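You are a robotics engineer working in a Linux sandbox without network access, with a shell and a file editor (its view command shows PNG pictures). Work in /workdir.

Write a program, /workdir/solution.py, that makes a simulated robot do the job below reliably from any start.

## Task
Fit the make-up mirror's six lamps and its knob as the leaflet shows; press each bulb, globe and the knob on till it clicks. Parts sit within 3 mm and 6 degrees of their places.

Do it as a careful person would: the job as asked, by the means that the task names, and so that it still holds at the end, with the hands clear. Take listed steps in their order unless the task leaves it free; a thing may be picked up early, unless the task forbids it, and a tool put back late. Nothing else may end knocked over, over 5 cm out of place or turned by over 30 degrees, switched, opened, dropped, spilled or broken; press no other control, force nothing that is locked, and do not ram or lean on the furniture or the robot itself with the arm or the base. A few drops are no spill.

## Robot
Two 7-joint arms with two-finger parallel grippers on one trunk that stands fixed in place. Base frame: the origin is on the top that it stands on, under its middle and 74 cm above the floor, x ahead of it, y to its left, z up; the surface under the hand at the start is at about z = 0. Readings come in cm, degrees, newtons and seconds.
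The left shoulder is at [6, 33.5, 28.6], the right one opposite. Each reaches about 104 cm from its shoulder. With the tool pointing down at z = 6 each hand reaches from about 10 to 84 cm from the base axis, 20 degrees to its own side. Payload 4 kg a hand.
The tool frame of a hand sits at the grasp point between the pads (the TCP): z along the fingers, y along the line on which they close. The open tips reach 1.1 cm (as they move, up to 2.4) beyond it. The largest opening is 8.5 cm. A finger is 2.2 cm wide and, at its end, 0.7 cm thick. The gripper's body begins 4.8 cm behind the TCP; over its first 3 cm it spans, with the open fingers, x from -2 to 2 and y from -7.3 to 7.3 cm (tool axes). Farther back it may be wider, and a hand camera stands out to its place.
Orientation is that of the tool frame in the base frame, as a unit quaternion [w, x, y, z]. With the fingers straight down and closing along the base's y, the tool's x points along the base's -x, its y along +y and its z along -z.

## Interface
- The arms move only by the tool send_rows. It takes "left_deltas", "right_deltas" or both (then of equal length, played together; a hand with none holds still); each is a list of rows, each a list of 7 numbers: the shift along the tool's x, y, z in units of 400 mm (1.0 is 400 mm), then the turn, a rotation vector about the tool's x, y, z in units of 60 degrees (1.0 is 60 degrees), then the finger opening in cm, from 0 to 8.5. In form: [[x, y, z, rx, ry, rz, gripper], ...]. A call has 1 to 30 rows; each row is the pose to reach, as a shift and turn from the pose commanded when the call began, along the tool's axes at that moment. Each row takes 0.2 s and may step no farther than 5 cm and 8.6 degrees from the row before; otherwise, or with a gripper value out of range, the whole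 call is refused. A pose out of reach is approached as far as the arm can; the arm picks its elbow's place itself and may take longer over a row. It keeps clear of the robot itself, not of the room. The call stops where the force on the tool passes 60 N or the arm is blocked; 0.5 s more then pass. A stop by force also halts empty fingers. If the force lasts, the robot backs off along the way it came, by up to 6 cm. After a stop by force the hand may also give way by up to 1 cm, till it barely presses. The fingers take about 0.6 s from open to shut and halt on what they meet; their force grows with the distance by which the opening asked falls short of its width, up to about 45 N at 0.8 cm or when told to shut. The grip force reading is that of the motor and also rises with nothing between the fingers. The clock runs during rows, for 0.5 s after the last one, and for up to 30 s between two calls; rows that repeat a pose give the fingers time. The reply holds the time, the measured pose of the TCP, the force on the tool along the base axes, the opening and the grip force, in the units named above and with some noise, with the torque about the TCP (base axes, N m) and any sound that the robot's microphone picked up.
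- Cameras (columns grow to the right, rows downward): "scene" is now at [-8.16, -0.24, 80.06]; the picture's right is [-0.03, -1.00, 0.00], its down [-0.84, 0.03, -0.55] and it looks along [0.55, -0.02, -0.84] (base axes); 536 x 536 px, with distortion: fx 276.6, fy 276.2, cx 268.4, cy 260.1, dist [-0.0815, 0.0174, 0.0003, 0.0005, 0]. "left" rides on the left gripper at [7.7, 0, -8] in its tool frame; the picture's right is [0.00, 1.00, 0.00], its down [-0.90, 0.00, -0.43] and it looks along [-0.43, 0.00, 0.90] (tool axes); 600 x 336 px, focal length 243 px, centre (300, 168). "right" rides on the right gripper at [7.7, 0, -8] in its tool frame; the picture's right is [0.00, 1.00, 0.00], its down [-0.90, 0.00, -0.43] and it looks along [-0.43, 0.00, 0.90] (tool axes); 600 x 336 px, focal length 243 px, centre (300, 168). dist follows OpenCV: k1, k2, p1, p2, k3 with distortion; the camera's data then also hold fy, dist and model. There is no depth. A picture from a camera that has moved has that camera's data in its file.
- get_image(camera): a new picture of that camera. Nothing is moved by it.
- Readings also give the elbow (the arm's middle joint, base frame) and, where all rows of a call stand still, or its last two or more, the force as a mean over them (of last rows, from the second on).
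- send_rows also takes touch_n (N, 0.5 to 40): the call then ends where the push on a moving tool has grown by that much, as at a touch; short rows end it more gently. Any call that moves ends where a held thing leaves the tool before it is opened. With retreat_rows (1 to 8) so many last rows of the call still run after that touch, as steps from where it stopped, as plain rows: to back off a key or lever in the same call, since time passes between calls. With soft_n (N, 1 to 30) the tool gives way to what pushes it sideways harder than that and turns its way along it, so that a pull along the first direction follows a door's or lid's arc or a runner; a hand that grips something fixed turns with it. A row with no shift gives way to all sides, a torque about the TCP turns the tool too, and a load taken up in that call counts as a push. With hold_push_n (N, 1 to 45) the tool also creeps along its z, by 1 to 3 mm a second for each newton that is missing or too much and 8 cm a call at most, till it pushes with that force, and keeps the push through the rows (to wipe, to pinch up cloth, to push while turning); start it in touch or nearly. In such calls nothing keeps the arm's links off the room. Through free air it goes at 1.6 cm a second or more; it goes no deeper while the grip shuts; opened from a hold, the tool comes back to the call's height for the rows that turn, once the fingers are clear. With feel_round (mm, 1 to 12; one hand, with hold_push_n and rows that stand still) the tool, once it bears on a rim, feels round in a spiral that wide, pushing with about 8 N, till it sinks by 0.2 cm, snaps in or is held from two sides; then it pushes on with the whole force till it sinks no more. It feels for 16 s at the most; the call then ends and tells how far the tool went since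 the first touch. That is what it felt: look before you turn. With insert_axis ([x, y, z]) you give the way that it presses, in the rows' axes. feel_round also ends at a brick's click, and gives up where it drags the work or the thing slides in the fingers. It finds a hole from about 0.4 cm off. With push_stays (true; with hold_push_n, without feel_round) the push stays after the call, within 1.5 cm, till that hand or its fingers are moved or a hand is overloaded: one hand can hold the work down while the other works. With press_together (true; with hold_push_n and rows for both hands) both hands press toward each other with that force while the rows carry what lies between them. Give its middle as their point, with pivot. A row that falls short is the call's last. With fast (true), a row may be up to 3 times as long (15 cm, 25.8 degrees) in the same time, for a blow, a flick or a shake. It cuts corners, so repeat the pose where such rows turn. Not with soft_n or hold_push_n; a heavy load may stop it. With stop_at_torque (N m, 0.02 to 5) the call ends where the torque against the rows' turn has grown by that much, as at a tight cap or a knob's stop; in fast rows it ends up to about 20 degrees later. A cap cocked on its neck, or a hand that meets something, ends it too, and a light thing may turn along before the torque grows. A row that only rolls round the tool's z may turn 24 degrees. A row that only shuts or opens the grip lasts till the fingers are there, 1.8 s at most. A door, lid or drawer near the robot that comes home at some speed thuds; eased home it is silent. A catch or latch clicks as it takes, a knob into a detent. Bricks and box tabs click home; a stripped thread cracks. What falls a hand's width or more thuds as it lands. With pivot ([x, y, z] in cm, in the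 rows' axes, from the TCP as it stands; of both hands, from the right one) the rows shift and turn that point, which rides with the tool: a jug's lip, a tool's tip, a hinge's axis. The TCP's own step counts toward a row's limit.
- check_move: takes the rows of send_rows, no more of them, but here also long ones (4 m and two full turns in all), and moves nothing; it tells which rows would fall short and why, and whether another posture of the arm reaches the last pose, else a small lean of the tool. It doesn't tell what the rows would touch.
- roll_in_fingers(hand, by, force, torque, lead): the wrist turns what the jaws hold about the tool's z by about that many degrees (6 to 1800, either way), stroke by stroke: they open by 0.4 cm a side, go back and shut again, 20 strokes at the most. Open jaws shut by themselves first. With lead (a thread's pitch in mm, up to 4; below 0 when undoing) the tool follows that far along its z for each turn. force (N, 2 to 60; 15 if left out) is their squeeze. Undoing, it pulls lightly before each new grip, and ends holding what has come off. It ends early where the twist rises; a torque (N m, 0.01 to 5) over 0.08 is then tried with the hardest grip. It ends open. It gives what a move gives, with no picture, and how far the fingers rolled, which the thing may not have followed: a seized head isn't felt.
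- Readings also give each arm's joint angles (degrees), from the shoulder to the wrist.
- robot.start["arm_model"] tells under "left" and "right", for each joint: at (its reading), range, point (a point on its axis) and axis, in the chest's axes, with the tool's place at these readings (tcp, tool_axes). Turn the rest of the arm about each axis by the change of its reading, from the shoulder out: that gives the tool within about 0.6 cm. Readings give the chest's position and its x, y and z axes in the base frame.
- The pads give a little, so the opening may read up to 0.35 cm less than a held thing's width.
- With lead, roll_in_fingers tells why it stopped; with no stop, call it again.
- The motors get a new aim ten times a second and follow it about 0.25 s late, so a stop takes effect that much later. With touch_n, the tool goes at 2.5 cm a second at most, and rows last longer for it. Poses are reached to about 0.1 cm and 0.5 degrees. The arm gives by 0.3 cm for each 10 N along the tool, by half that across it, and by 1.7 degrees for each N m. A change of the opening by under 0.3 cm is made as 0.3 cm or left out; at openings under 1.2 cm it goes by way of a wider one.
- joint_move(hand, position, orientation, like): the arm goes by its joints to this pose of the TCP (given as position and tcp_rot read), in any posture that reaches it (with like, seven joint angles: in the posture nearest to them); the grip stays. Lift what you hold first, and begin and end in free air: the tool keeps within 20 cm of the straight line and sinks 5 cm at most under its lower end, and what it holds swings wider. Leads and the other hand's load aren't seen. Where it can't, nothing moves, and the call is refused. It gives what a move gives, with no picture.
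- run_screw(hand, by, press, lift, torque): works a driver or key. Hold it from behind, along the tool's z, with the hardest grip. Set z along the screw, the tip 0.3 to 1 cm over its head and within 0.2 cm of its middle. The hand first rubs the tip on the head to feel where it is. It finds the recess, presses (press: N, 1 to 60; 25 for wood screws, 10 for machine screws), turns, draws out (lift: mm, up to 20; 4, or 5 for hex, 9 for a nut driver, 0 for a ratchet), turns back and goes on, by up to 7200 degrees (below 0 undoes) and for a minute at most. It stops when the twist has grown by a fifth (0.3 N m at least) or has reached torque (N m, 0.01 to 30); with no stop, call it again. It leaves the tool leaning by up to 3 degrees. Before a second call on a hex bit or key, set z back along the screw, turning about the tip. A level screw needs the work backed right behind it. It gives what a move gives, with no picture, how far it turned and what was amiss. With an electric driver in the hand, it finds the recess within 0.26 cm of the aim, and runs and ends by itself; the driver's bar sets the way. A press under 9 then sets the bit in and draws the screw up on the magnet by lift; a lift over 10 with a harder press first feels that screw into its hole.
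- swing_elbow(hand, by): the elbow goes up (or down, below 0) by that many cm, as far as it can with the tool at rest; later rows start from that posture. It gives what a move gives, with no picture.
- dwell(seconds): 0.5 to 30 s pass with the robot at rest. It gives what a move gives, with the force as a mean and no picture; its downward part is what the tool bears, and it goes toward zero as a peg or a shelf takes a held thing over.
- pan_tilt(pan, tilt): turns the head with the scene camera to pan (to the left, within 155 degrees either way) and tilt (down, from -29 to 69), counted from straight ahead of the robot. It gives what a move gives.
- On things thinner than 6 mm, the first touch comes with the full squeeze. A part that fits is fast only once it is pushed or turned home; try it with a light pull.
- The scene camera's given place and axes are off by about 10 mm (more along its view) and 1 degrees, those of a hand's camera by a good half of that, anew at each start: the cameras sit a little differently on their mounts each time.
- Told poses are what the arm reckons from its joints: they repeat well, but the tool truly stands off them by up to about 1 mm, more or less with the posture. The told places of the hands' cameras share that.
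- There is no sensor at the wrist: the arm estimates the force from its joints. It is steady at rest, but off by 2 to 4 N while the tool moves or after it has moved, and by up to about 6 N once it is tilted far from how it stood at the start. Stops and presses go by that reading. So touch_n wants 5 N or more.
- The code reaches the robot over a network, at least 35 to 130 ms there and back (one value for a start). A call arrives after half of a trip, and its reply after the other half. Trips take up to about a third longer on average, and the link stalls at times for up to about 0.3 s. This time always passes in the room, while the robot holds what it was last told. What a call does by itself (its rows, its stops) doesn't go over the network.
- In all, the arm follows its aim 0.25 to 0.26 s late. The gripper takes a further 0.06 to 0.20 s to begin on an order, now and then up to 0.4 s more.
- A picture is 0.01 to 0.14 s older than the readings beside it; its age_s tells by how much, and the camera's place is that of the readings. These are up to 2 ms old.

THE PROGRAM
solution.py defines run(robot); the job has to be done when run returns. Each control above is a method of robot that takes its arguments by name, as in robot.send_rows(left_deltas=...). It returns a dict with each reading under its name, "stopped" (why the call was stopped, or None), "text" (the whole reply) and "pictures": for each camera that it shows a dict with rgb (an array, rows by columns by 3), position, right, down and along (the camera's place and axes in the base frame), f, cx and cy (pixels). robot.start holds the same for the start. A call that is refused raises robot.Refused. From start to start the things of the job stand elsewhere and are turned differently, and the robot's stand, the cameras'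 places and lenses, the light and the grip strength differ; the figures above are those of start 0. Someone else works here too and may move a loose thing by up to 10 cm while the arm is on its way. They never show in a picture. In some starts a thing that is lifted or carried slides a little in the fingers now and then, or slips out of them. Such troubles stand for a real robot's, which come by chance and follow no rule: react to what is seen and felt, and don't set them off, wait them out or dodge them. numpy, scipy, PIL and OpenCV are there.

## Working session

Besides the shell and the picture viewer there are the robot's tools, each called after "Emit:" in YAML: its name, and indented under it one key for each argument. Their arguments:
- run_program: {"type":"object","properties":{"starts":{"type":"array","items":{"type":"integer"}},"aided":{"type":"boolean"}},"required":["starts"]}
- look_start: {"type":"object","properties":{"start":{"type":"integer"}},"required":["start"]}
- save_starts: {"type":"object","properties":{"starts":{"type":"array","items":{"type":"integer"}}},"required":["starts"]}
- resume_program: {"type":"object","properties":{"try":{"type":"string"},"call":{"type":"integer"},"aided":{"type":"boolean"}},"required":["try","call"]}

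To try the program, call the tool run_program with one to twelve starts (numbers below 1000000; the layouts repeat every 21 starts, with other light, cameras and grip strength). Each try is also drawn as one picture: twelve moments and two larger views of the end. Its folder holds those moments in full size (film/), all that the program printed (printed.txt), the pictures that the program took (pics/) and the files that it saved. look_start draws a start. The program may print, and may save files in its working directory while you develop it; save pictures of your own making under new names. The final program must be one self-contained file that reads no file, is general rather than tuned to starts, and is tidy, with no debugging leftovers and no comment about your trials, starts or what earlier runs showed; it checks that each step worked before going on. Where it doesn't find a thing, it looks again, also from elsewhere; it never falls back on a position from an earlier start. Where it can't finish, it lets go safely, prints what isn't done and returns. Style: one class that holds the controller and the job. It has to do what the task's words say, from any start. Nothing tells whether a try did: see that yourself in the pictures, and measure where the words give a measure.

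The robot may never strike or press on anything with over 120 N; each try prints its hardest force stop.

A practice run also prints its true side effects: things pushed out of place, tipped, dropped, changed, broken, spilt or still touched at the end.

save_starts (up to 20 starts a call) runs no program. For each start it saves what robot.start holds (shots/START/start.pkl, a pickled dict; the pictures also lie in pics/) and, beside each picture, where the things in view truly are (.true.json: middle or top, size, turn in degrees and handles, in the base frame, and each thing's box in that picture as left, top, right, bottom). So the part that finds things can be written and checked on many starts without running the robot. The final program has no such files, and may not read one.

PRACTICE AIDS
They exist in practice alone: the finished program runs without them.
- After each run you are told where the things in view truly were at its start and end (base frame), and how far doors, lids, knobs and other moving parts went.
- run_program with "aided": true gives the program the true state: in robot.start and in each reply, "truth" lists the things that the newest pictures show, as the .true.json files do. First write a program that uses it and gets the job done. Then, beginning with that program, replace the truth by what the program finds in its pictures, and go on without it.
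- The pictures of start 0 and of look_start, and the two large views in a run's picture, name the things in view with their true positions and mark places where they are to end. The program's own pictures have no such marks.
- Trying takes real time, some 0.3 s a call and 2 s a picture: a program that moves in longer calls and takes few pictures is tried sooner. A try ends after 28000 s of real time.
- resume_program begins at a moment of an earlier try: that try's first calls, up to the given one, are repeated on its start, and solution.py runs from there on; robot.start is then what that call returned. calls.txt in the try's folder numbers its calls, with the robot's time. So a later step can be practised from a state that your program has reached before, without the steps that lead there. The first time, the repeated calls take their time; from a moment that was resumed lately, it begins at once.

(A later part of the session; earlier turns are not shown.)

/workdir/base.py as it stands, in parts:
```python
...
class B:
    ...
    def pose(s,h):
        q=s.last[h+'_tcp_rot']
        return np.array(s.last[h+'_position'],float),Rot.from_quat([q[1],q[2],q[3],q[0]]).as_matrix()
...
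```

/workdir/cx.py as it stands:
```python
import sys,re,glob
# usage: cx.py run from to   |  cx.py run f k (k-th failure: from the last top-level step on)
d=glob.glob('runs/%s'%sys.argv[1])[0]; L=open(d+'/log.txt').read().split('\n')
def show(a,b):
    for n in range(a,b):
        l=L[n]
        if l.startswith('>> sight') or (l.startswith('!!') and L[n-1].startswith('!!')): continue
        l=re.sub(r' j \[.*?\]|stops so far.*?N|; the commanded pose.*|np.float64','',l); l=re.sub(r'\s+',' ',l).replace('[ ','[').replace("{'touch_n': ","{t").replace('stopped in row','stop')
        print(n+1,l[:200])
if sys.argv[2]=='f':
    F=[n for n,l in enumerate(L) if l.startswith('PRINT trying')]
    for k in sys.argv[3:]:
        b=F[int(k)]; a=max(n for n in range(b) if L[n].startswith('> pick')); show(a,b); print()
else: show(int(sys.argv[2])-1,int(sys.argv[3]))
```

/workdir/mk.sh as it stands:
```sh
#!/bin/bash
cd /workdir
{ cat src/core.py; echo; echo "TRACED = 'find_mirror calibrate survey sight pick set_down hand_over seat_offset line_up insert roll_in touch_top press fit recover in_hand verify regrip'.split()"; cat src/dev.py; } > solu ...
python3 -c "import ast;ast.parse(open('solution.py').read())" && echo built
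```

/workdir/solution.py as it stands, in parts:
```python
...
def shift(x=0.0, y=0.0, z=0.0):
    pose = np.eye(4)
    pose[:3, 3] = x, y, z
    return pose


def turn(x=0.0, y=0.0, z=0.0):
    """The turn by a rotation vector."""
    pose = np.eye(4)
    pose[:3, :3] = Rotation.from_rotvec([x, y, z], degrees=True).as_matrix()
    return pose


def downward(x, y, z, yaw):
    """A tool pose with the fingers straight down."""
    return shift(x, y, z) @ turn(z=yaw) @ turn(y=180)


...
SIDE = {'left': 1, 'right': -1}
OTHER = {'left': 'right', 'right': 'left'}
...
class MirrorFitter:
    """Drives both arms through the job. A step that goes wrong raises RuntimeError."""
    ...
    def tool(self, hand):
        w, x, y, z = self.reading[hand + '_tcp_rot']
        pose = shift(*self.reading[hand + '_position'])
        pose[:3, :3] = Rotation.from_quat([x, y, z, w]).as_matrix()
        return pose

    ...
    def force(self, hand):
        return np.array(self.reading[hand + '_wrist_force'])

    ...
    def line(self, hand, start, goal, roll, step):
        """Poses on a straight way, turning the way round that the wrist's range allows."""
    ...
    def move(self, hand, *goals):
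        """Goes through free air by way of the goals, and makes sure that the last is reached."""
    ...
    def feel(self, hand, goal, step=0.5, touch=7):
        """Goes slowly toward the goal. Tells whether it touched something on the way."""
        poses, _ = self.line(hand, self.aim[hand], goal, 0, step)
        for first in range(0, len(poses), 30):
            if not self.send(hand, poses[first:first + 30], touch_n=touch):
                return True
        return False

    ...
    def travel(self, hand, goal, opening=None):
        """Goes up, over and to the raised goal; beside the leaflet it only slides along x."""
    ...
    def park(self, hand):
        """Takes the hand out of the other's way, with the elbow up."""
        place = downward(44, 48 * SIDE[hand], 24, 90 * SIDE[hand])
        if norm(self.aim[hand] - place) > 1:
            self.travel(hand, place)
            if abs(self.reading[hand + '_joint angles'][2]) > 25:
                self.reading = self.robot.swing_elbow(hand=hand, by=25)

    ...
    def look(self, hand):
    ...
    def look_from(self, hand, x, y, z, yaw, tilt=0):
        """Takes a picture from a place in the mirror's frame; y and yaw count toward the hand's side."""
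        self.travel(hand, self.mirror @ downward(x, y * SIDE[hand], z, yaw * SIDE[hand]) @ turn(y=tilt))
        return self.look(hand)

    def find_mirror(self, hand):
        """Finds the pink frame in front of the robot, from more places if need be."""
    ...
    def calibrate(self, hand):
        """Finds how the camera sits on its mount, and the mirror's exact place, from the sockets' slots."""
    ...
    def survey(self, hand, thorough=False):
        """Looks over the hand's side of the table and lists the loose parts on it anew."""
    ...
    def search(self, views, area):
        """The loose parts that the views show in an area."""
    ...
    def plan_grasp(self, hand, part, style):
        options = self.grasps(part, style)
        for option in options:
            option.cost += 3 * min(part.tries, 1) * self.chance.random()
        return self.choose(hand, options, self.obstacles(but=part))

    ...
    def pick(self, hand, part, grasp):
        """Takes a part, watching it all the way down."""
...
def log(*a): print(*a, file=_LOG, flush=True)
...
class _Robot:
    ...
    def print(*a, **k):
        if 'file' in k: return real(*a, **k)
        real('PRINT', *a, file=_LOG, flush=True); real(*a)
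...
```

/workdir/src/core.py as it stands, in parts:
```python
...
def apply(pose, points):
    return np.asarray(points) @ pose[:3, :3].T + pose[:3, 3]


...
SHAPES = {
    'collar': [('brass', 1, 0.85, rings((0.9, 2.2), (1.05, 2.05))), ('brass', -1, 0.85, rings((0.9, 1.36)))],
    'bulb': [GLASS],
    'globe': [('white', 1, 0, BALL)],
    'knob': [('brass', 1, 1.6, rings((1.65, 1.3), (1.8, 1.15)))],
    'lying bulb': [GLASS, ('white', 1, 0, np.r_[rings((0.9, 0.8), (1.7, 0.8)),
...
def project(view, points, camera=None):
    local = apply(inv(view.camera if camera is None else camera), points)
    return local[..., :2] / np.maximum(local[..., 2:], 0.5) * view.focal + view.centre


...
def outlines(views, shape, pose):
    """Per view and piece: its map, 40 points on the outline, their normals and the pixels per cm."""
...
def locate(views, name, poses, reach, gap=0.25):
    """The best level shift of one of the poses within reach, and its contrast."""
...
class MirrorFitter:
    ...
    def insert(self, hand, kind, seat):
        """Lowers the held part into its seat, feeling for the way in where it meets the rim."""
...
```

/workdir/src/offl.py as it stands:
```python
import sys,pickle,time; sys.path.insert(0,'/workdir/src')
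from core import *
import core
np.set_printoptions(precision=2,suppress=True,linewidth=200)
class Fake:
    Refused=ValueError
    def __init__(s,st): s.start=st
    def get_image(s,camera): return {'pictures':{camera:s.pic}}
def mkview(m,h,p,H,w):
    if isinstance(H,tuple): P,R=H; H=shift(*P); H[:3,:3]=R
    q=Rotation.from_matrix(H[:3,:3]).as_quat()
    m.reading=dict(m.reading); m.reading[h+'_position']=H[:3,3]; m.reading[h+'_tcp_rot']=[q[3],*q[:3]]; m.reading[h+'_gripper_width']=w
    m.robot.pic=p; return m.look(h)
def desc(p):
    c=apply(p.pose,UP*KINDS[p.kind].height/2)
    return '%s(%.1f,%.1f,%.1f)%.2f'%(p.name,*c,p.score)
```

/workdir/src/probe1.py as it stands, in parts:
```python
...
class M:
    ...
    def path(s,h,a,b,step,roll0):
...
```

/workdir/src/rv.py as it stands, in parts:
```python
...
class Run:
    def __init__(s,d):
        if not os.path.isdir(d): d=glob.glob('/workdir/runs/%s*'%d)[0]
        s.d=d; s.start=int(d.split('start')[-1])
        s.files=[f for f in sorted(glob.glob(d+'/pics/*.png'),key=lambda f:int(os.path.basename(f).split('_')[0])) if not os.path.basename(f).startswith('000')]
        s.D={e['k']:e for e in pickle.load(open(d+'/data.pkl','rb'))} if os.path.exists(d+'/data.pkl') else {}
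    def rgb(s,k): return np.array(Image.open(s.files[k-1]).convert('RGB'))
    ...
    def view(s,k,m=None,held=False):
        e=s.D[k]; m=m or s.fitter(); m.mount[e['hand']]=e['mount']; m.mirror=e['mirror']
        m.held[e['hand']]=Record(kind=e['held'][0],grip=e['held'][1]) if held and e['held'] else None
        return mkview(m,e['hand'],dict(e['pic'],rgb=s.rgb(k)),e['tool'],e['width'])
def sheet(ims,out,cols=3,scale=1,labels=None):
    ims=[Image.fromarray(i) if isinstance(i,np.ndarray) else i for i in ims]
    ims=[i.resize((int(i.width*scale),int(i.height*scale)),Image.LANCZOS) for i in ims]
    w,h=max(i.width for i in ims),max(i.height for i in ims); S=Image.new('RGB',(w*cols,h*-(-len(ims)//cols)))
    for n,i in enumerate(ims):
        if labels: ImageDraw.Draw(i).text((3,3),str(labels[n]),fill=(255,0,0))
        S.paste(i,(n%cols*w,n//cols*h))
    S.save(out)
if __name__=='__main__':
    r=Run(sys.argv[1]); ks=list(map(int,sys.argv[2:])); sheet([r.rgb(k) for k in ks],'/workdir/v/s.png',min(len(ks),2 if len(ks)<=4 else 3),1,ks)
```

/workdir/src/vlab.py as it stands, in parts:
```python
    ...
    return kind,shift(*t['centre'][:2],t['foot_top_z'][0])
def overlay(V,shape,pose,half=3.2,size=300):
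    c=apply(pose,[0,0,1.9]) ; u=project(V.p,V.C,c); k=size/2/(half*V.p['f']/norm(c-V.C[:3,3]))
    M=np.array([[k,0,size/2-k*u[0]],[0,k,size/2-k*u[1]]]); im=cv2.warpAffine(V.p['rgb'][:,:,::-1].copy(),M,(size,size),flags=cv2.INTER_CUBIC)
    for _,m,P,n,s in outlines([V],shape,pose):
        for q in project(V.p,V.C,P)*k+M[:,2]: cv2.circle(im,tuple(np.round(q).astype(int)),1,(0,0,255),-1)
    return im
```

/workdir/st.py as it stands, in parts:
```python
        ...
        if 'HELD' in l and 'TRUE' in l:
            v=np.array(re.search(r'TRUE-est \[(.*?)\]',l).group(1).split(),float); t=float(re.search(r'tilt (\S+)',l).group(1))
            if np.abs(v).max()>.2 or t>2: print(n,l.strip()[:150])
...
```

```bash
cd /workdir && python3 cx.py 015_start7 655 700 | cut -c1-170
```

```text
655  #420 639.6 l [36.21 26.26 11.28] n14 err [0.03 0.03 -0.03] [-0.3 0. 0. ] F [-1 0 -2] w 6.19 
657  #421 pic 87 left
658  = moved [-0.03 -0.04] turned 0.0 TRUE-est [0.35 6.71 -0.02] tilt 0 yaw 90.0
659  #422 640.4 l [36.2 26.21 11.28] n1 err [0.05 0.02 -0.03] [-0. 0.1 -0.1] F [-1 0 -2] w 6.19 
660  #423 642.2 l [36.18 26.18 8.7 ] n6 err [0.03 -0.01 -0.08] [-0. 0.1 -0.1] F [1 -1 1] w 6.19 {t7} 
662  #424 pic 88 left
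663  = moved [0. 0.03] turned 0.0 TRUE-est [0.34 6.68 -0.02] tilt 0 yaw 90.0
664  #425 643.1 l [36.19 26.16 8.73] n1 err [0.03 -0.06 -0.05] [-0. 0.1 -0.1] F [1 -1 1] w 6.19 
665  #426 646.0 l [36.18 26.18 4.65] n12 err [0.02 -0.04 -0.04] [-0.1 0.2 -0.1] F [0 -2 0] w 6.19 {t7} 
667  #427 pic 89 left
668  = moved [0.06 -0.02] turned 0.0 TRUE-est [0.29 6.7 -0.02] tilt 0 yaw 90.0
669  #428 647.3 l [36.17 26.19 4.68] n2 err [0.01 -0.03 -0.01] [-0. 0.1 -0.1] F [0 -1 0] w 4.85 
670  #429 648.4 l [36.17 26.22 12.45] n2 err [0.01 0. 0.03] [-0. 0.1 -0.1] F [1 0 -1] w 4.85 
671 > fit left globe 0
672 >> insert left globe 0
673 >>> line_up left globe 0
674  #430 650.8 l [34.63 6.72 12.34] n9 err [0.01 -0.06 -0.08] [-0.1 -0.1 -0.2] F [-1 -1 0] w 4.85 
675 >>>> seat_offset left globe 0
676  #431 pic 90 left HELD globe tool x [0.97 0.26 -0. ] TRUE-est [1.86 26.18 -7.68] tilt 0 yaw 90.0
677  = seat_offset [-0.06 0.02 0. ]
678  = line_up [37.93 7.71 8.38]
679  #432 651.6 l [37.84 7.64 12.62] n1 err [-0.09 -0.07 0.2 ] [-0.3 0.2 -0.2] F [-1 -1 4] w 4.85 
680  #433 653.0 l [37.92 7.66 11.71] n6 err [-0.01 -0.05 1.83] [-0.2 0.1 -0.2] F [0 -1 1] w 4.85 {t7} stop 4 (left hand): TOUCH
681  #434 654.2 l [37.91 7.7 11.71] n24 err [-0.02 -0.01 3.58] [0.3 0. -0.2] F [1 0 2] w 4.85 {t6} stop 3 (left hand): TOUCH
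682  #435 671.4 l [38.04 8.12 11.41] n3 err [0.13 0.43 -0.3 ] [0. 0.3 -0.2] F [-6 -1 9] w 4.73 {'hold_push_n': 10, 'feel_round': 4} the left tool went since the first tou
683  #436 672.2 l [38.24 8.16 12.08] n1 err [0.2 0.04 -0.35] [0.3 -0.3 -0. ] F [1 -1 1] w 4.73 
684  #437 672.9 l [38.12 8.17 12.49] n1 err [0.08 0.05 0.06] [0.3 -0.3 0.1] F [-1 0 -1] w 4.73 
685 >>> line_up left globe 0
686  #438 674.5 l [34.57 6.74 12.4 ] n5 err [-0.05 -0.04 -0.02] [-0.2 -0.1 0.2] F [-1 -2 -1] w 4.73 
687 >>>> seat_offset left globe 0
688  #439 pic 91 left HELD globe tool x [0.97 0.26 -0. ] TRUE-est [1.92 26.16 -7.74] tilt 0 yaw 90.0
689  = seat_offset [-0.07 0.01 0. ]
690  = line_up [37.93 7.7 8.38]
691  #440 675.4 l [38. 7.74 12.36] n1 err [0.07 0.04 -0.06] [-0.1 0.2 0.3] F [-1 -1 -2] w 4.73 
692  #441 676.8 l [38. 7.69 11.39] n6 err [0.07 -0.01 1.51] [-0. 0.1 0.3] F [0 0 1] w 4.73 {t7} stop 4 (left hand): TOUCH
693  #442 678.0 l [38.02 7.68 11.39] n22 err [0.09 -0.02 3.26] [-0. 0.1 0.3] F [0 0 1] w 4.73 {t6} stop 3 (left hand): TOUCH
694  #443 695.0 l [38.79 7.06 11.35] n3 err [0.85 -0.65 -0.04] [0.1 -0.1 -0.7] F [-1 -1 8] w 4.73 {'hold_push_n': 10, 'feel_round': 6} the left tool went since the first 
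695  #444 695.8 l [38.74 7.08 12.02] n1 err [-0.05 0.02 -0.4 ] [-0. -0. -0.] F [-1 0 -2] w 4.73 
696  #445 696.5 l [38.7 7.11 12.47] n1 err [-0.09 0.05 0.05] [-0. -0. -0.] F [0 -1 -1] w 4.73 
697 !! insert RuntimeError('the globe would not go in')
699 PRINT trying again: the globe would not go in
700 > recover
```

```bash
cd /workdir && python3 - <<'EOF'
import sys; sys.path.insert(0,'src')
from rv import *
items=[('015_start7',89),('015_start7',90),('015_start7',91),('015_start9',81),('015_start9',85),('015_start6',23),('015_start6',78),('015_start6',79),('015_start11',47),('015_start1',95),('014_start2',84),('014_start2',23)]
sheet([Run(r).rgb(k)[110:290,200:400] for r,k in items],'v/s.png',4,2.2,['%s %d'%i for i in items])
EOF
```

```text
(no output)
```

View /workdir/v/s.png

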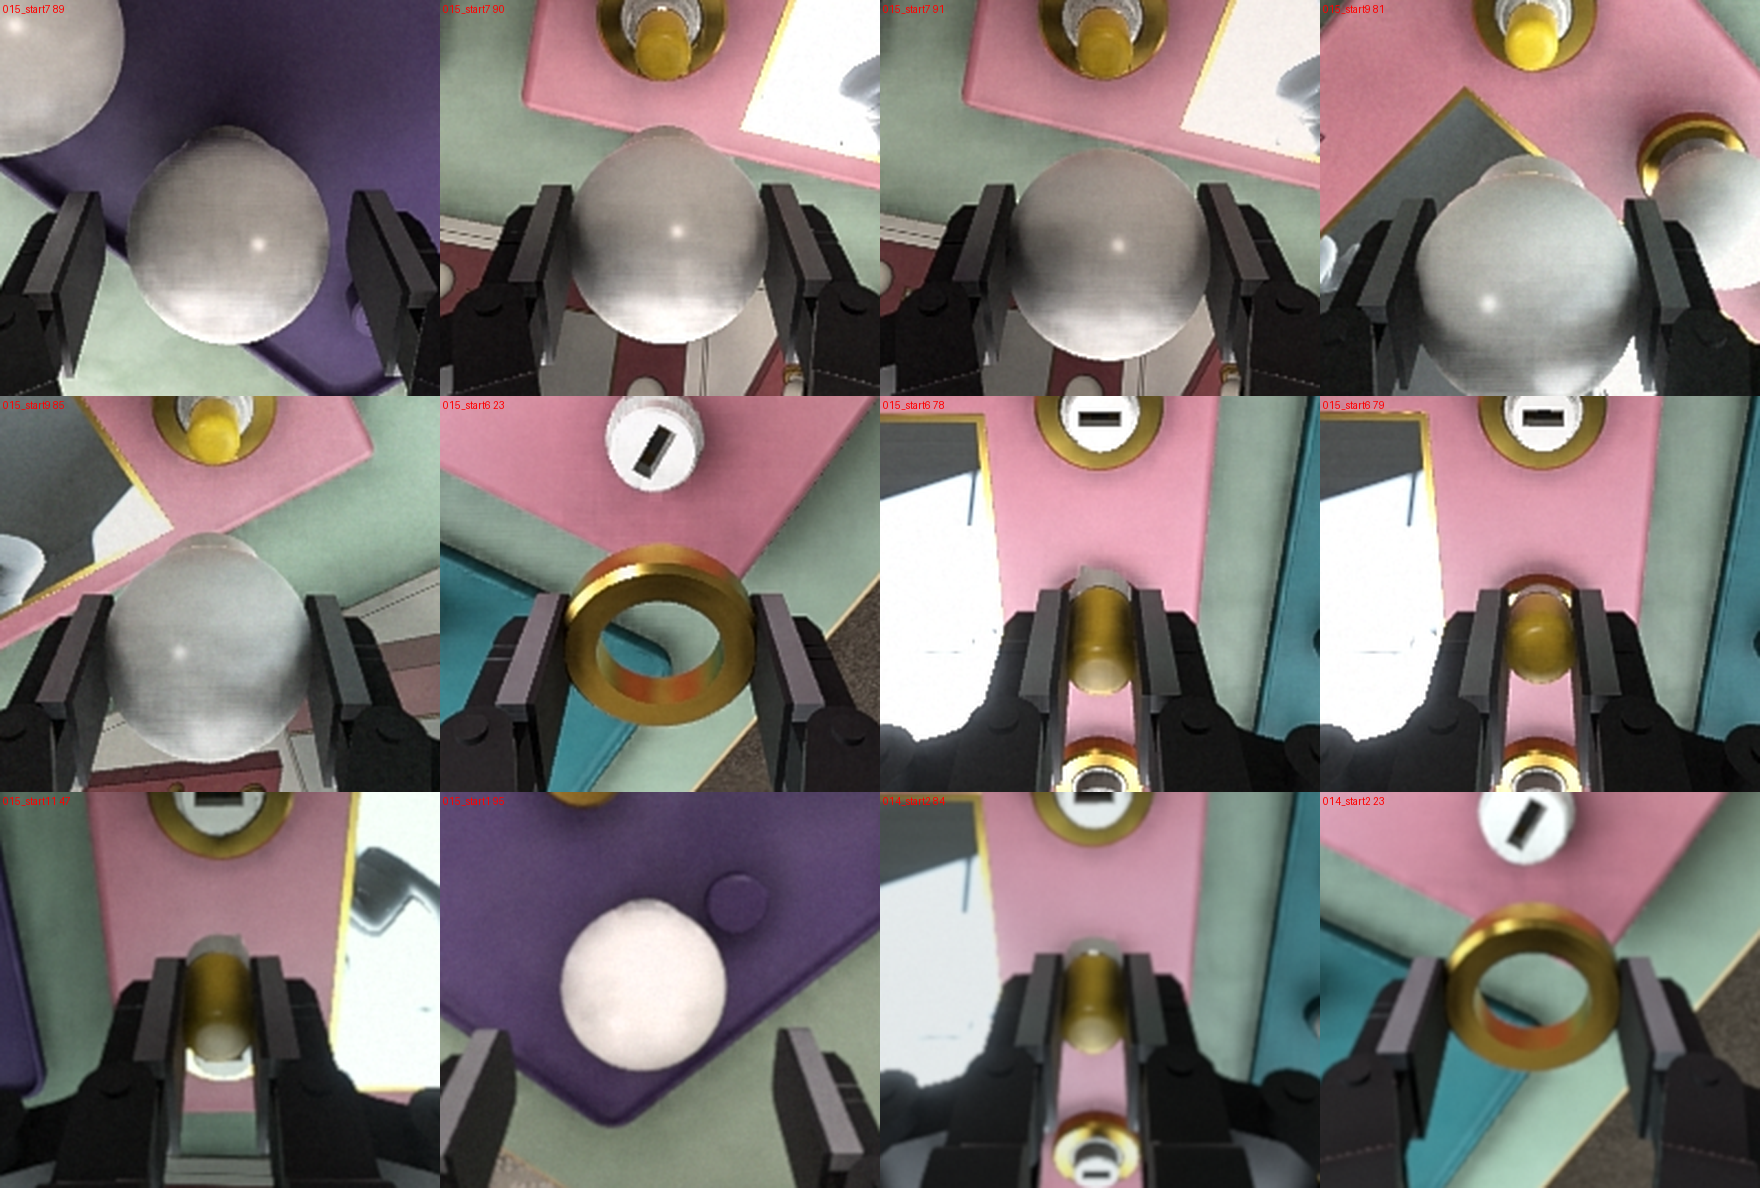

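```bash
cd /workdir && python3 - <<'EOF'
import re,glob,numpy as np
# roll_in outcomes, vision bias at the three sightings (in tool axes), held offsets
for d in sorted(glob.glob('runs/015_*')):
    L=open(d+'/log.txt').read().split('\n')
    for n,l in enumerate(L):
        if 'roll_in' in l and l.startswith('>'):
            m=n+1
            while L[m].startswith('  #') and 'hold_push' not in L[m] and 'touch_n' not in L[m]: m+=1
            h=[x for x in L[:n] if 'HELD' in x][-1]
            print(d[-7:],n,'steps',m-n-1,h[h.find('TRUE'):])
import sys; sys.path.insert(0,'src')
from rv import *
from collections import defaultdict
S=defaultdict(list)
for d in sorted(glob.glob('runs/015_*')):
    r=Run(d); L=open(d+'/log.txt').read().split('\n'); c=0
    for n,l in enumerate(L):
        if l.startswith('> pick'): c=0; kind=re.match(r'> pick \w+ (.*?)\(',l).group(1)
        if l.startswith('   = moved') and 'TRUE' in l:
            k=int(re.search(r'pic (\d+)',L[n-1]).group(1)); v=np.array(re.search(r'TRUE-est \[(.*?)\]',l).group(1).split(),float)
            if np.abs(v).max()<.6: S[kind,c].append(v@r.D[k]['tool'][:3,:3])
            c+=1
for k in sorted(S): a=np.array(S[k]); print(k,len(a),'mean',a.mean(0),'sd',a.std(0),'max',abs(a).max(0))
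EOF
cat > /tmp/probe.py <<'EOF'

def _probe(self):
    self.park('right'); self.park('left'); self.mirror=shift(47,-6); h='left'
    self.opening[h]=0
    for name,x,y,yaw in [('floor',57,23,180),('rim y',42,16.25,180),('rim y2',42,17.6,180),('rim y3',42,17.3,180),('rim y4',42,15.4,180),('rim x',61.75,22,90),('peg',44,32.9,180),('holder',44,19.3,180),('table',42,14,180),('frame',51.5,9.5,180),('glass',47,-6,180),('glass edge',47,1,180),('spindle',58.55,-6,180)]:
        P=downward(x,y,2.38,yaw); self.travel(h,P)
        self.feel(h,shift(z=-0.3)@P,step=.3,touch=6); z=self.tool(h)[2,3]
        self.move(h,shift(z=.5)@self.aim[h]); self.feel(h,shift(z=-1)@self.aim[h],step=.08,touch=5)
        print(name,round(z-2.38,2),round(self.tool(h)[2,3]-2.38,2),self.force(h))
    self.opening[h]=8.5
    for x,y,z,yaw,t in [(47,-6,14,180,0),(47,-6,24,90,10)]:
        self.travel(h,downward(x,y,z,yaw)@turn(y=t)); self.look(h)
MirrorFitter.run=_probe
EOF
./mk.sh; cat /tmp/probe.py >> solution.py
```

```text
start11 308 steps 26 TRUE-est [0.22 0.07 0.02] tilt 1 yaw 102.0
start11 347 steps 2 TRUE-est [0.15 0.02 0.11] tilt 7 yaw 99.0
start11 397 steps 1 TRUE-est [ 0.07 -0.05  0.05] tilt 0 yaw -91.0
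_start5 673 steps 2 TRUE-est [ 0.14 -0.1  -0.09] tilt 2 yaw 91.0
_start5 846 steps 15 TRUE-est [0.01 0.07 0.01] tilt 1 yaw -102.0
_start6 424 steps 17 TRUE-est [ 2.04 11.71 -6.6 ] tilt 0 yaw 180.0
_start6 485 steps 26 TRUE-est [ 0.05  0.08 -0.02] tilt 0 yaw -111.0
_start6 524 steps 26 TRUE-est [-0.04  0.01  0.13] tilt 20 yaw -102.0
_start6 1149 steps 16 TRUE-est [ 0.02  0.   -0.03] tilt 2 yaw 90.0
_start8 564 steps 18 TRUE-est [ 0.01  0.06 -0.09] tilt 1 yaw 90.0
('bulb', 0) 39 mean [ 0.05 -0.02 -0.05] sd [0.06 0.04 0.  ] max [0.17 0.15 0.05]
('bulb', 1) 39 mean [ 0.01 -0.04 -0.05] sd [0.05 0.05 0.  ] max [0.14 0.21 0.05]
('bulb', 2) 39 mean [-0.01 -0.04 -0.05] sd [0.06 0.06 0.  ] max [0.13 0.24 0.05]
('collar', 0) 73 mean [ 0.05 -0.   -0.  ] sd [0.06 0.05 0.01] max [0.21 0.13 0.05]
('collar', 1) 72 mean [ 0.09 -0.01 -0.  ] sd [0.06 0.04 0.01] max [0.26 0.12 0.09]
('collar', 2) 72 mean [ 0.08 -0.01 -0.  ] sd [0.06 0.04 0.01] max [0.3  0.12 0.1 ]
('globe', 0) 68 mean [-0.02 -0.03  0.02] sd [0.06 0.06 0.  ] max [0.17 0.17 0.02]
('globe', 1) 68 mean [-0.03 -0.03  0.02] sd [0.05 0.06 0.  ] max [0.15 0.16 0.02]
('globe', 2) 68 mean [-0.05 -0.03  0.02] sd [0.04 0.06 0.  ] max [0.14 0.15 0.02]
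('lying bulb', 0) 55 mean [-0.03 -0.    0.02] sd [0.11 0.05 0.09] max [0.42 0.15 0.5 ]
('lying bulb', 1) 55 mean [ 0.   -0.03  0.01] sd [0.13 0.06 0.1 ] max [0.57 0.2  0.5 ]
('lying bulb', 2) 46 mean [-0.   -0.02  0.01] sd [0.1  0.06 0.07] max [0.58 0.13 0.5 ]
built
```

Emit:
run_program:
  starts: [2]
  aided: true

```text
start 2: the program ran to its end; ended at 149 s after 58 calls; force stops 0; side effects: none; picture: runs/016_start2/film.png
truly, at the start (base frame, cm): lamp collar middle [36.5, -37.5, 1.0], turned 90.0 degrees; lamp collar middle [44.0, -37.5, 1.0], turned 90.0 degrees; lamp collar middle [51.5, -37.5, 1.0], turned 90.0 degrees; lamp collar middle [36.5, 25.5, 1.0], turned 90.0 degrees; lamp collar middle [44.0, 25.5, 1.0], turned 90.0 degrees; lamp collar middle [51.5, 25.5, 1.0], turned 90.0 degrees; plug-in bulb middle [36.5, -31.3, 2.6], turned 180.0 degrees; opal globe middle [36.5, -44.9, 3.2], turned 90.0 degrees; plug-in bulb middle [44.0, -31.3, 2.6], turned 180.0 degrees; opal globe middle [44.0, -44.9, 3.2], turned 90.0 degrees; plug-in bulb middle [51.5, -31.3, 2.6], turned 180.0 degrees; opal globe middle [51.5, -44.9, 3.2], turned 90.0 degrees; plug-in bulb middle [36.5, 19.3, 2.6], turned 180.0 degrees; opal globe middle [39.7, 34.6, 3.2], turned 74.0 degrees; plug-in bulb middle [55.1, 20.5, 1.3], turned 10.0 degrees; opal globe middle [53.8, 41.3, 2.7], turned -89.0 degrees
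truly, at the end (base frame, cm): lamp collar middle [36.5, -37.5, 1.0], turned 90.0 degrees; lamp collar middle [44.0, -37.5, 1.0], turned 90.0 degrees; lamp collar middle [51.5, -37.5, 1.0], turned 90.0 degrees; lamp collar middle [36.5, 25.5, 1.0], turned 90.0 degrees; lamp collar middle [44.0, 25.5, 1.0], turned 90.0 degrees; lamp collar middle [51.5, 25.5, 1.0], turned 90.0 degrees; plug-in bulb middle [36.5, -31.3, 2.6], turned 180.0 degrees; opal globe middle [36.5, -44.9, 3.2], turned 90.0 degrees; plug-in bulb middle [44.0, -31.3, 2.6], turned 180.0 degrees; opal globe middle [44.0, -44.9, 3.2], turned 90.0 degrees; plug-in bulb middle [51.5, -31.3, 2.6], turned 180.0 degrees; opal globe middle [51.5, -44.9, 3.2], turned 90.0 degrees; plug-in bulb middle [36.5, 19.3, 2.6], turned 180.0 degrees; opal globe middle [39.7, 34.6, 3.2], turned 74.0 degrees; plug-in bulb middle [58.4, 25.0, 1.3], turned -89.0 degrees; opal globe middle [53.8, 41.3, 2.7], turned -89.0 degrees
floor 0.51 0.49 [ 0.2 -0.5  1.7]
rim y 1.1 1.11 [ 0.3 -2.  -0.3]
rim y2 0.51 0.49 [-0.8 -0.5  1. ]
rim y3 0.5 0.48 [-0.9 -1.5  1.4]
rim y4 0.53 0.54 [0.  0.3 0.6]
rim x 1.1 1.1 [ 0.1 -0.3  1.6]
peg 1.09 1.11 [-1.2 -0.6  0. ]
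holder 1.5 1.5 [1.2 0.  0.6]
table 0.02 0.02 [-1.1 -1.3  0.4]
frame 3.21 3.21 [-0.6  1.4  1.6]
glass 3.22 3.22 [ 0.5 -1.   1.9]
glass edge 3.2 3.21 [0.7 0.8 0.3]
spindle 4.39 4.4 [ 0.9 -0.9  0.3]
t 149.4 calls 58 clicks 0
```

```bash
cd /workdir && cat >> src/rv.py <<'EOF'
def overlay(view,shape,pose,zoom=4,half=(70,60),centre=None,img=None):
    c=project(view,apply(pose,np.concatenate([p[3] for p in shape])).mean(0)) if centre is None else centre
    x0=int(np.clip(c[0]-half[0],0,600-2*half[0])); y0=int(np.clip(c[1]-half[1],0,336-2*half[1]))
    src=view.rgb if img is None else img
    im=(src*(0.6+0.4*view.free[...,None])).astype(np.uint8)[y0:y0+2*half[1],x0:x0+2*half[0]]
    im=np.ascontiguousarray(cv2.resize(im,None,fx=zoom,fy=zoom,interpolation=cv2.INTER_CUBIC))
    for v,col,pts,nrm,sc in outlines([view],shape,pose):
        for p in (project(v,pts)-[x0,y0]+.5)*zoom: cv2.circle(im,(int(p[0]),int(p[1])),1,(255,0,0),-1)
    return im
EOF
python3 - <<'EOF'
s=open('/workdir/src/rv.py').read()
i=s.index("if __name__=='__main__':"); j=s.index('def overlay')
open('/workdir/src/rv.py','w').write(s[:i]+s[j:]+s[i:j])
EOF
grep -n -A14 -m1 '> pick left lying' runs/015_start6/log.txt | grep -E 'pic [0-9]' ; cat > /tmp/t4.py <<'EOF'
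import sys; sys.path.insert(0,'/workdir/src')
from rv import *
ims=[];lab=[]
for run,ks,c in [('015_start1',(60,61),(34.3,22.5,1.3)),('015_start6',(44,45,46),(63.7,20,.8)),('015_start5',(118,119,120),(34.5,49,.8)),('015_start3',(72,73,74),(20.8,21.7,.8)),('015_start0',(62,),(63.2,22.1,.8))]:
    r=Run(run)
    for k in ks:
        v=r.view(k); P=[shift(*c)@turn(z=y)@turn(y=90)@shift(z=-1.95) for y in range(0,360,10)]
        p,sc=locate([v],'lying bulb',P,.5); ims.append(overlay(v,SHAPES['lying bulb'],p,3)); lab.append('%s %d %.2f %.1f'%(run,k,sc,np.degrees(np.arctan2(p[1,2],p[0,2]))))
sheet(ims,'v/s.png',4,1,lab)
EOF
python3 /tmp/t4.py
```

```text
274-  #171 pic 44 left
279-  #174 pic 45 left
284-  #177 pic 46 left
```

View /workdir/v/s.png

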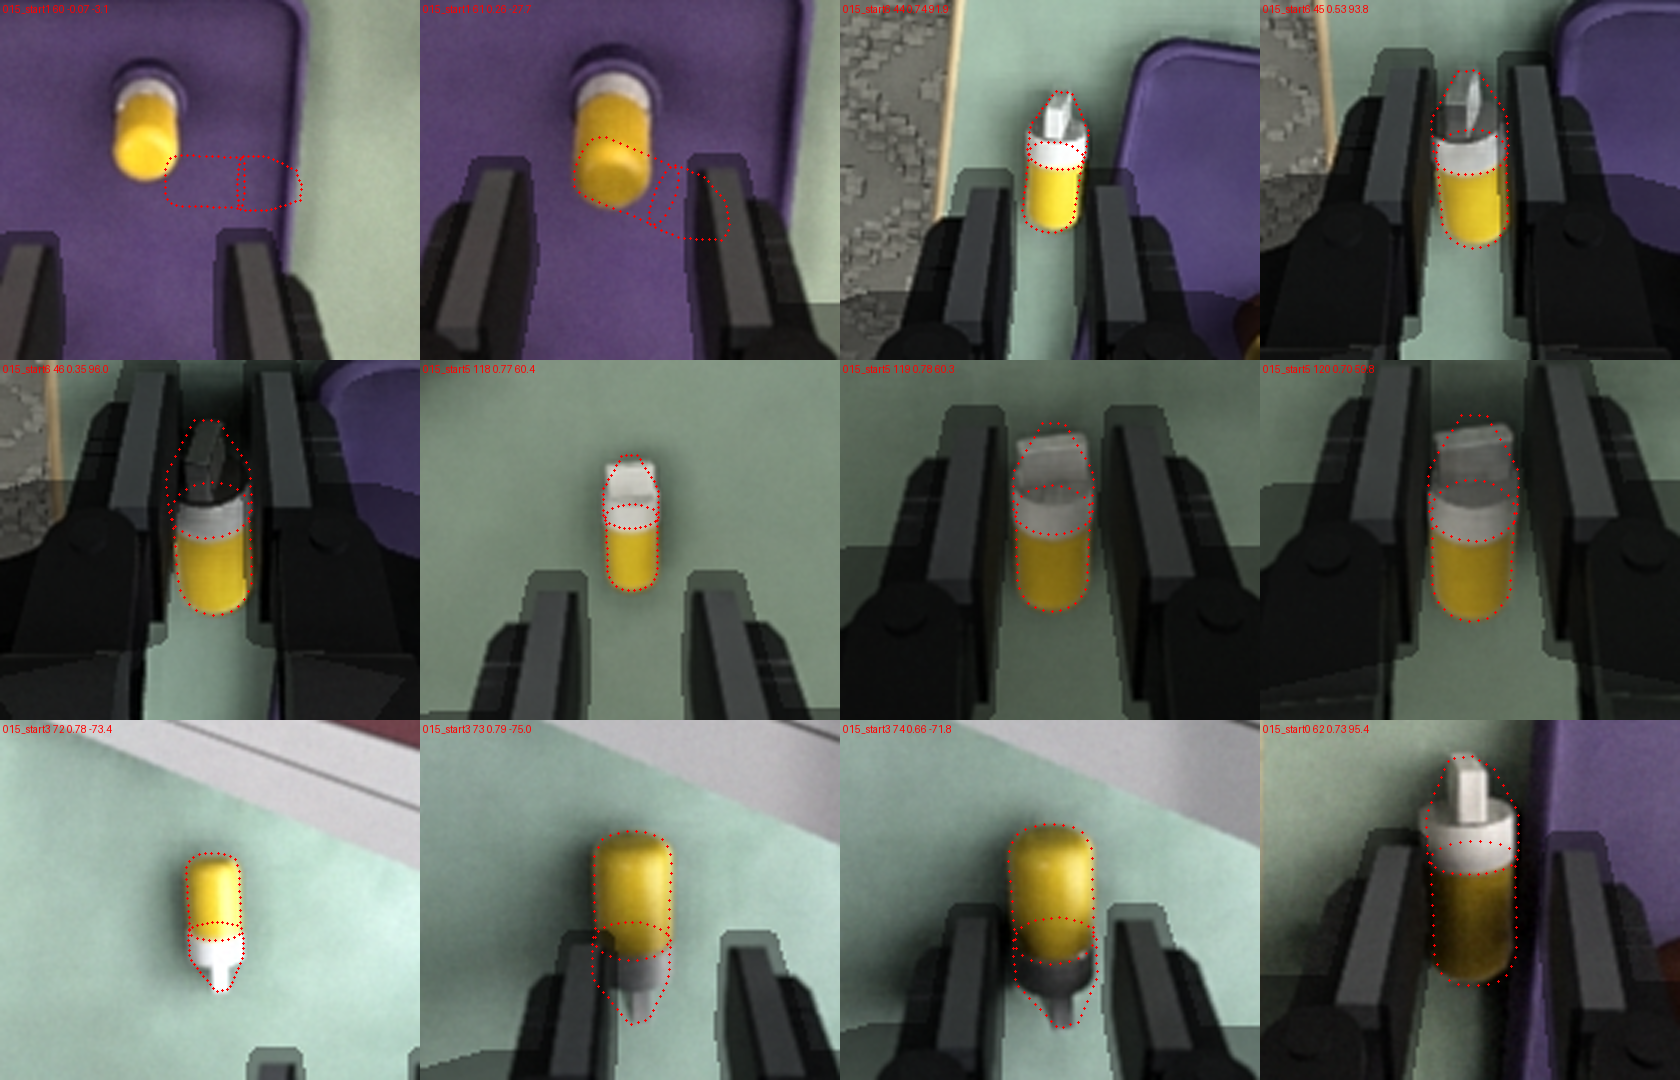

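```bash
cd /workdir && sed -i "s#glob.glob('/workdir/runs/%s\*'%d)\[0\]#'/workdir/runs/'+d#" src/rv.py && python3 cx.py 015_start8 556 592 | cut -c1-125 | sed 's/ n1 err//'; python3 cx.py 015_start5 843 864 | cut -c1-125 | sed 's/ n1 err//' | sed -n '1,6p;17,22p'
```

```text
556 >>> line_up right bulb 0
557  #353 534.9 r [34.49 7.64 13.81] n10 err [0.01 0.15 0.04] [-0.1 -0.1 -0.3] F [1 -2 0] w 1.56 
558 >>>> seat_offset right bulb 0
559  #354 pic 73 right HELD bulb tool x [1. -0. 0.] TRUE-est [0.01 0.06 -0.09] tilt 1 yaw 90.0
560  = seat_offset [0.13 0.15 0. ]
561  = line_up [38.11 7.66 8.57]
562  #355 535.9 r [38.1 7.68 13.76] [-0.01 0.02 -0.01] [-0. 0.2 0.2] F [0 -2 2] w 1.56 
563  #356 538.1 r [38.13 7.73 9.94] n8 err [0.02 0.07 -0.03] [0.2 0.1 0.3] F [1 -2 0] w 1.56 {t7} 
564  #357 539.9 r [38.08 7.75 9.63] n12 err [-0.03 0.09 1.31] [0.2 0. 0.3] F [2 -2 2] w 1.56 {t6} stop 6 (right hand): TOUCH
565 >>> roll_in right 4.75
566  #358 540.8 r [38.11 7.77 9.63] [0. 0.11 0.6 ] [0.3 0. 0.3] F [0 -3 12] w 1.56 
567  #359 541.6 r [38.13 7.81 9.63] [0.02 0.15 0.6 ] [0.3 -0.4 0.3] F [0 -2 11] w 1.56 
568  #360 542.4 r [38.15 7.83 9.63] [0.04 0.17 0.6 ] [0.4 -0.2 0.1] F [-2 -2 11] w 1.56 
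569  #361 543.2 r [38.16 7.86 9.63] [0.05 0.2 0.6 ] [0.5 -0.3 0.1] F [-2 -1 12] w 1.56 
570  #362 544.0 r [38.16 7.88 9.63] [0.05 0.22 0.6 ] [0.5 -0.2 0. ] F [-1 -2 12] w 1.56 
571  #363 544.8 r [38.16 7.92 9.63] [0.05 0.26 0.6 ] [0.4 -0.4 0.5] F [1 -1 10] w 1.56 
572  #364 545.6 r [38.19 7.91 9.63] [0.08 0.25 0.6 ] [0.7 -0.2 0. ] F [-1 -1 10] w 1.56 
573  #365 546.6 r [38.15 7.92 9.63] [0.04 0.26 0.6 ] [0.3 -0.5 -0.1] F [1 -1 10] w 1.56 
574  #366 547.4 r [38.16 7.88 9.63] [0.05 0.22 0.6 ] [0.5 -0.3 -0.2] F [0 -2 12] w 1.56 
575  #367 548.4 r [38.14 7.85 9.63] [0.03 0.19 0.6 ] [0.6 -0.4 0.1] F [0 -2 12] w 1.56 
576  #368 549.2 r [38.15 7.85 9.63] [0.04 0.19 0.6 ] [0.3 -0.3 0.1] F [-1 -3 12] w 1.56 
577  #369 550.0 r [38.15 7.86 9.63] [0.04 0.2 0.6 ] [-0. -0.2 -0.1] F [-1 -3 12] w 1.56 
578  #370 550.8 r [38.16 7.82 9.61] [0.05 0.16 0.58] [0.3 -0.2 0.1] F [-2 -4 13] w 1.56 
579  #371 551.6 r [38.16 7.79 9.61] [0.05 0.13 0.58] [0.4 -0.2 -0.1] F [-2 -3 12] w 1.56 
580  #372 552.4 r [38.14 7.76 9.62] [0.03 0.1 0.59] [0.5 -0.3 -0.2] F [-1 -1 11] w 1.56 
581  #373 553.2 r [38.14 7.77 9.62] [0.03 0.11 0.59] [0.3 -0.3 0. ] F [0 -1 9] w 1.56 
582  #374 554.2 r [38.09 7.66 9.44] [-0.02 0. 0.41] [0.2 -0.2 0. ] F [-1 -5 8] w 1.56 
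583  #375 555.0 r [38.03 7.66 9.01] [-0.08 0. -0.02] [-0.1 -0.1 -0.3] F [0 -4 1] w 1.56 
584  #376 556.5 r [38.04 7.66 8.98] n5 err [-0.07 0. 0.65] [-0.1 -0. -0.3] F [2 -2 0] w 1.56 {t6} stop 4 (right hand): TOUCH
585  #377 557.7 r [38.16 7.73 8.98] n2 err [0.05 0.07 -0. ] [-0.1 0.1 0.1] F [2 -2 0] w 2.81 
586 >> touch_top right bulb [38.04 7.65 4.71] 0
587  #378 558.9 r [38.03 7.7 12.41] n3 err [-0.01 0.05 0.03] [0.2 -0.2 0.2] F [0 -1 0] w 2.81 
588  #379 560.4 r [38.04 7.71 12.39] n2 err [0. 0.04 0. ] [0.1 -0.1 0.2] F [0 -1 1] w 0.0 
589  #380 561.6 r [38.11 7.68 11.16] n3 err [0.07 0.03 -0.02] [0.1 -0.1 0.2] F [0 -1 2] w 0.0 {t6} 
590  #381 563.5 r [38.06 7.74 10.7 ] n9 err [0.02 0.09 0.82] [0.2 -0.2 0.2] F [1 -2 3] w 0.0 {t5} stop 7 (right hand): TOUCH
591  = touch_top 0.12
592 >> press right 47
843  = line_up [38. 12.71 8.57]
844  #532 822.8 r [37.99 12.63 13.7 ] [-0.01 -0.08 -0.07] [-0.2 -0. -0. ] F [1 -1 1] w 1.56 
845  #533 825.0 r [38. 12.73 9.95] n8 err [0. 0.02 -0.02] [-0.2 -0. -0. ] F [1 0 0] w 1.56 {t7} 
846  #534 827.2 r [37.99 12.73 9.37] n12 err [-0.01 0.02 1.05] [-0.2 -0. -0. ] F [1 -2 2] w 1.56 {t6} stop 8 (right hand): TO
847 >>> roll_in right 4.75
848  #535 828.1 r [37.99 12.74 9.37] [-0.01 0.03 0.6 ] [-0.2 -0. 0. ] F [-1 -5 12] w 1.56 
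859  #546 837.0 r [38. 12.79 9.42] [0. 0.08 0.65] [0.4 -0.1 -0.1] F [-3 -1 13] w 1.56 
860  #547 837.8 r [37.99 12.75 9.35] [-0.01 0.04 0.58] [0.2 -0.1 0. ] F [-1 -2 11] w 1.56 
861  #548 838.6 r [37.98 12.72 9.29] [-0.02 0.01 0.52] [-0.1 -0.1 -0.2] F [-1 -3 9] w 1.56 
862  #549 839.4 r [38. 12.7 8.75] [0. -0.01 -0.02] [-0.1 -0.2 -0.1] F [0 -2 1] w 1.56 
863  #550 840.9 r [37.99 12.69 8.68] n5 err [-0.01 -0.02 0.61] [-0.1 -0.2 -0.1] F [0 -2 2] w 1.56 {t6} stop 4 (right hand): T
864  #551 842.3 r [37.99 12.69 8.68] n2 err [-0.01 -0.02 0. ] [-0.1 -0.2 -0.1] F [0 -1 1] w 2.83 
```

```bash
cd /workdir && cat > /tmp/probe.py <<'EOF'

def _probe(self):
    rng=np.random.default_rng(int(abs(self.robot.start['left_position'][0])*100))
    for hand in ('right', 'left'):
        self.park(OTHER[hand]); self.park(hand)
        if self.mirror is None: self.find_mirror(hand)
        self.calibrate(hand); self.survey(hand)
    for hand in SIDE:
        self.park(OTHER[hand])
        mine=[p for p in self.parts if (p.pose[1,3]>self.mirror[1,3])==(hand=='left') and p.name==p.kind]
        for part in sorted(mine,key=lambda p:['knob','collar','bulb','globe'].index(p.kind)):
            try:
                g=self.plan_grasp(hand,part,'blade')
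                if g is None: continue
                self.pick(hand,part,g)
                seat=2*rng.integers(3)+(hand=='right')
                goal=self.aim[hand].copy(); goal[:2,3]=self.seat(part.kind,seat)[:2,3]
                up=shift(z={'collar':0,'bulb':0,'globe':2,'knob':3.5}[part.kind])
                self.move(hand,up@self.aim[hand])
                poses,_=self.line(hand,self.aim[hand],up@goal,0,4.0); k=rng.integers(max(1,len(poses)-1))
                rows=[[*map(float,np.r_[(inv(self.aim[hand])@p)[:3,3]/40,0,0,0]),float(self.opening[hand] if i<k else part.width+1)] for i,p in enumerate(poses+poses[-1:]*2)]
                self.held[hand]=None; self.opening[hand]=part.width+1
                self.reading=self.robot.send_rows(**{hand+'_deltas':rows}); self.aim[hand]=poses[-1]
                log('DROP',part.kind,k,len(poses))
            except RuntimeError as e: log('skip',e)
        self.opening[hand]=8.5
        for pl in [(-4,y,24,90,10) for y in (5,16,27,38,49)]+[(0,14,24,180,15),(0,30,24,180,15)]: self.look_from(hand,*pl)
MirrorFitter.run=_probe
EOF
./mk.sh; cat /tmp/probe.py >> solution.py
```

```text
built
```

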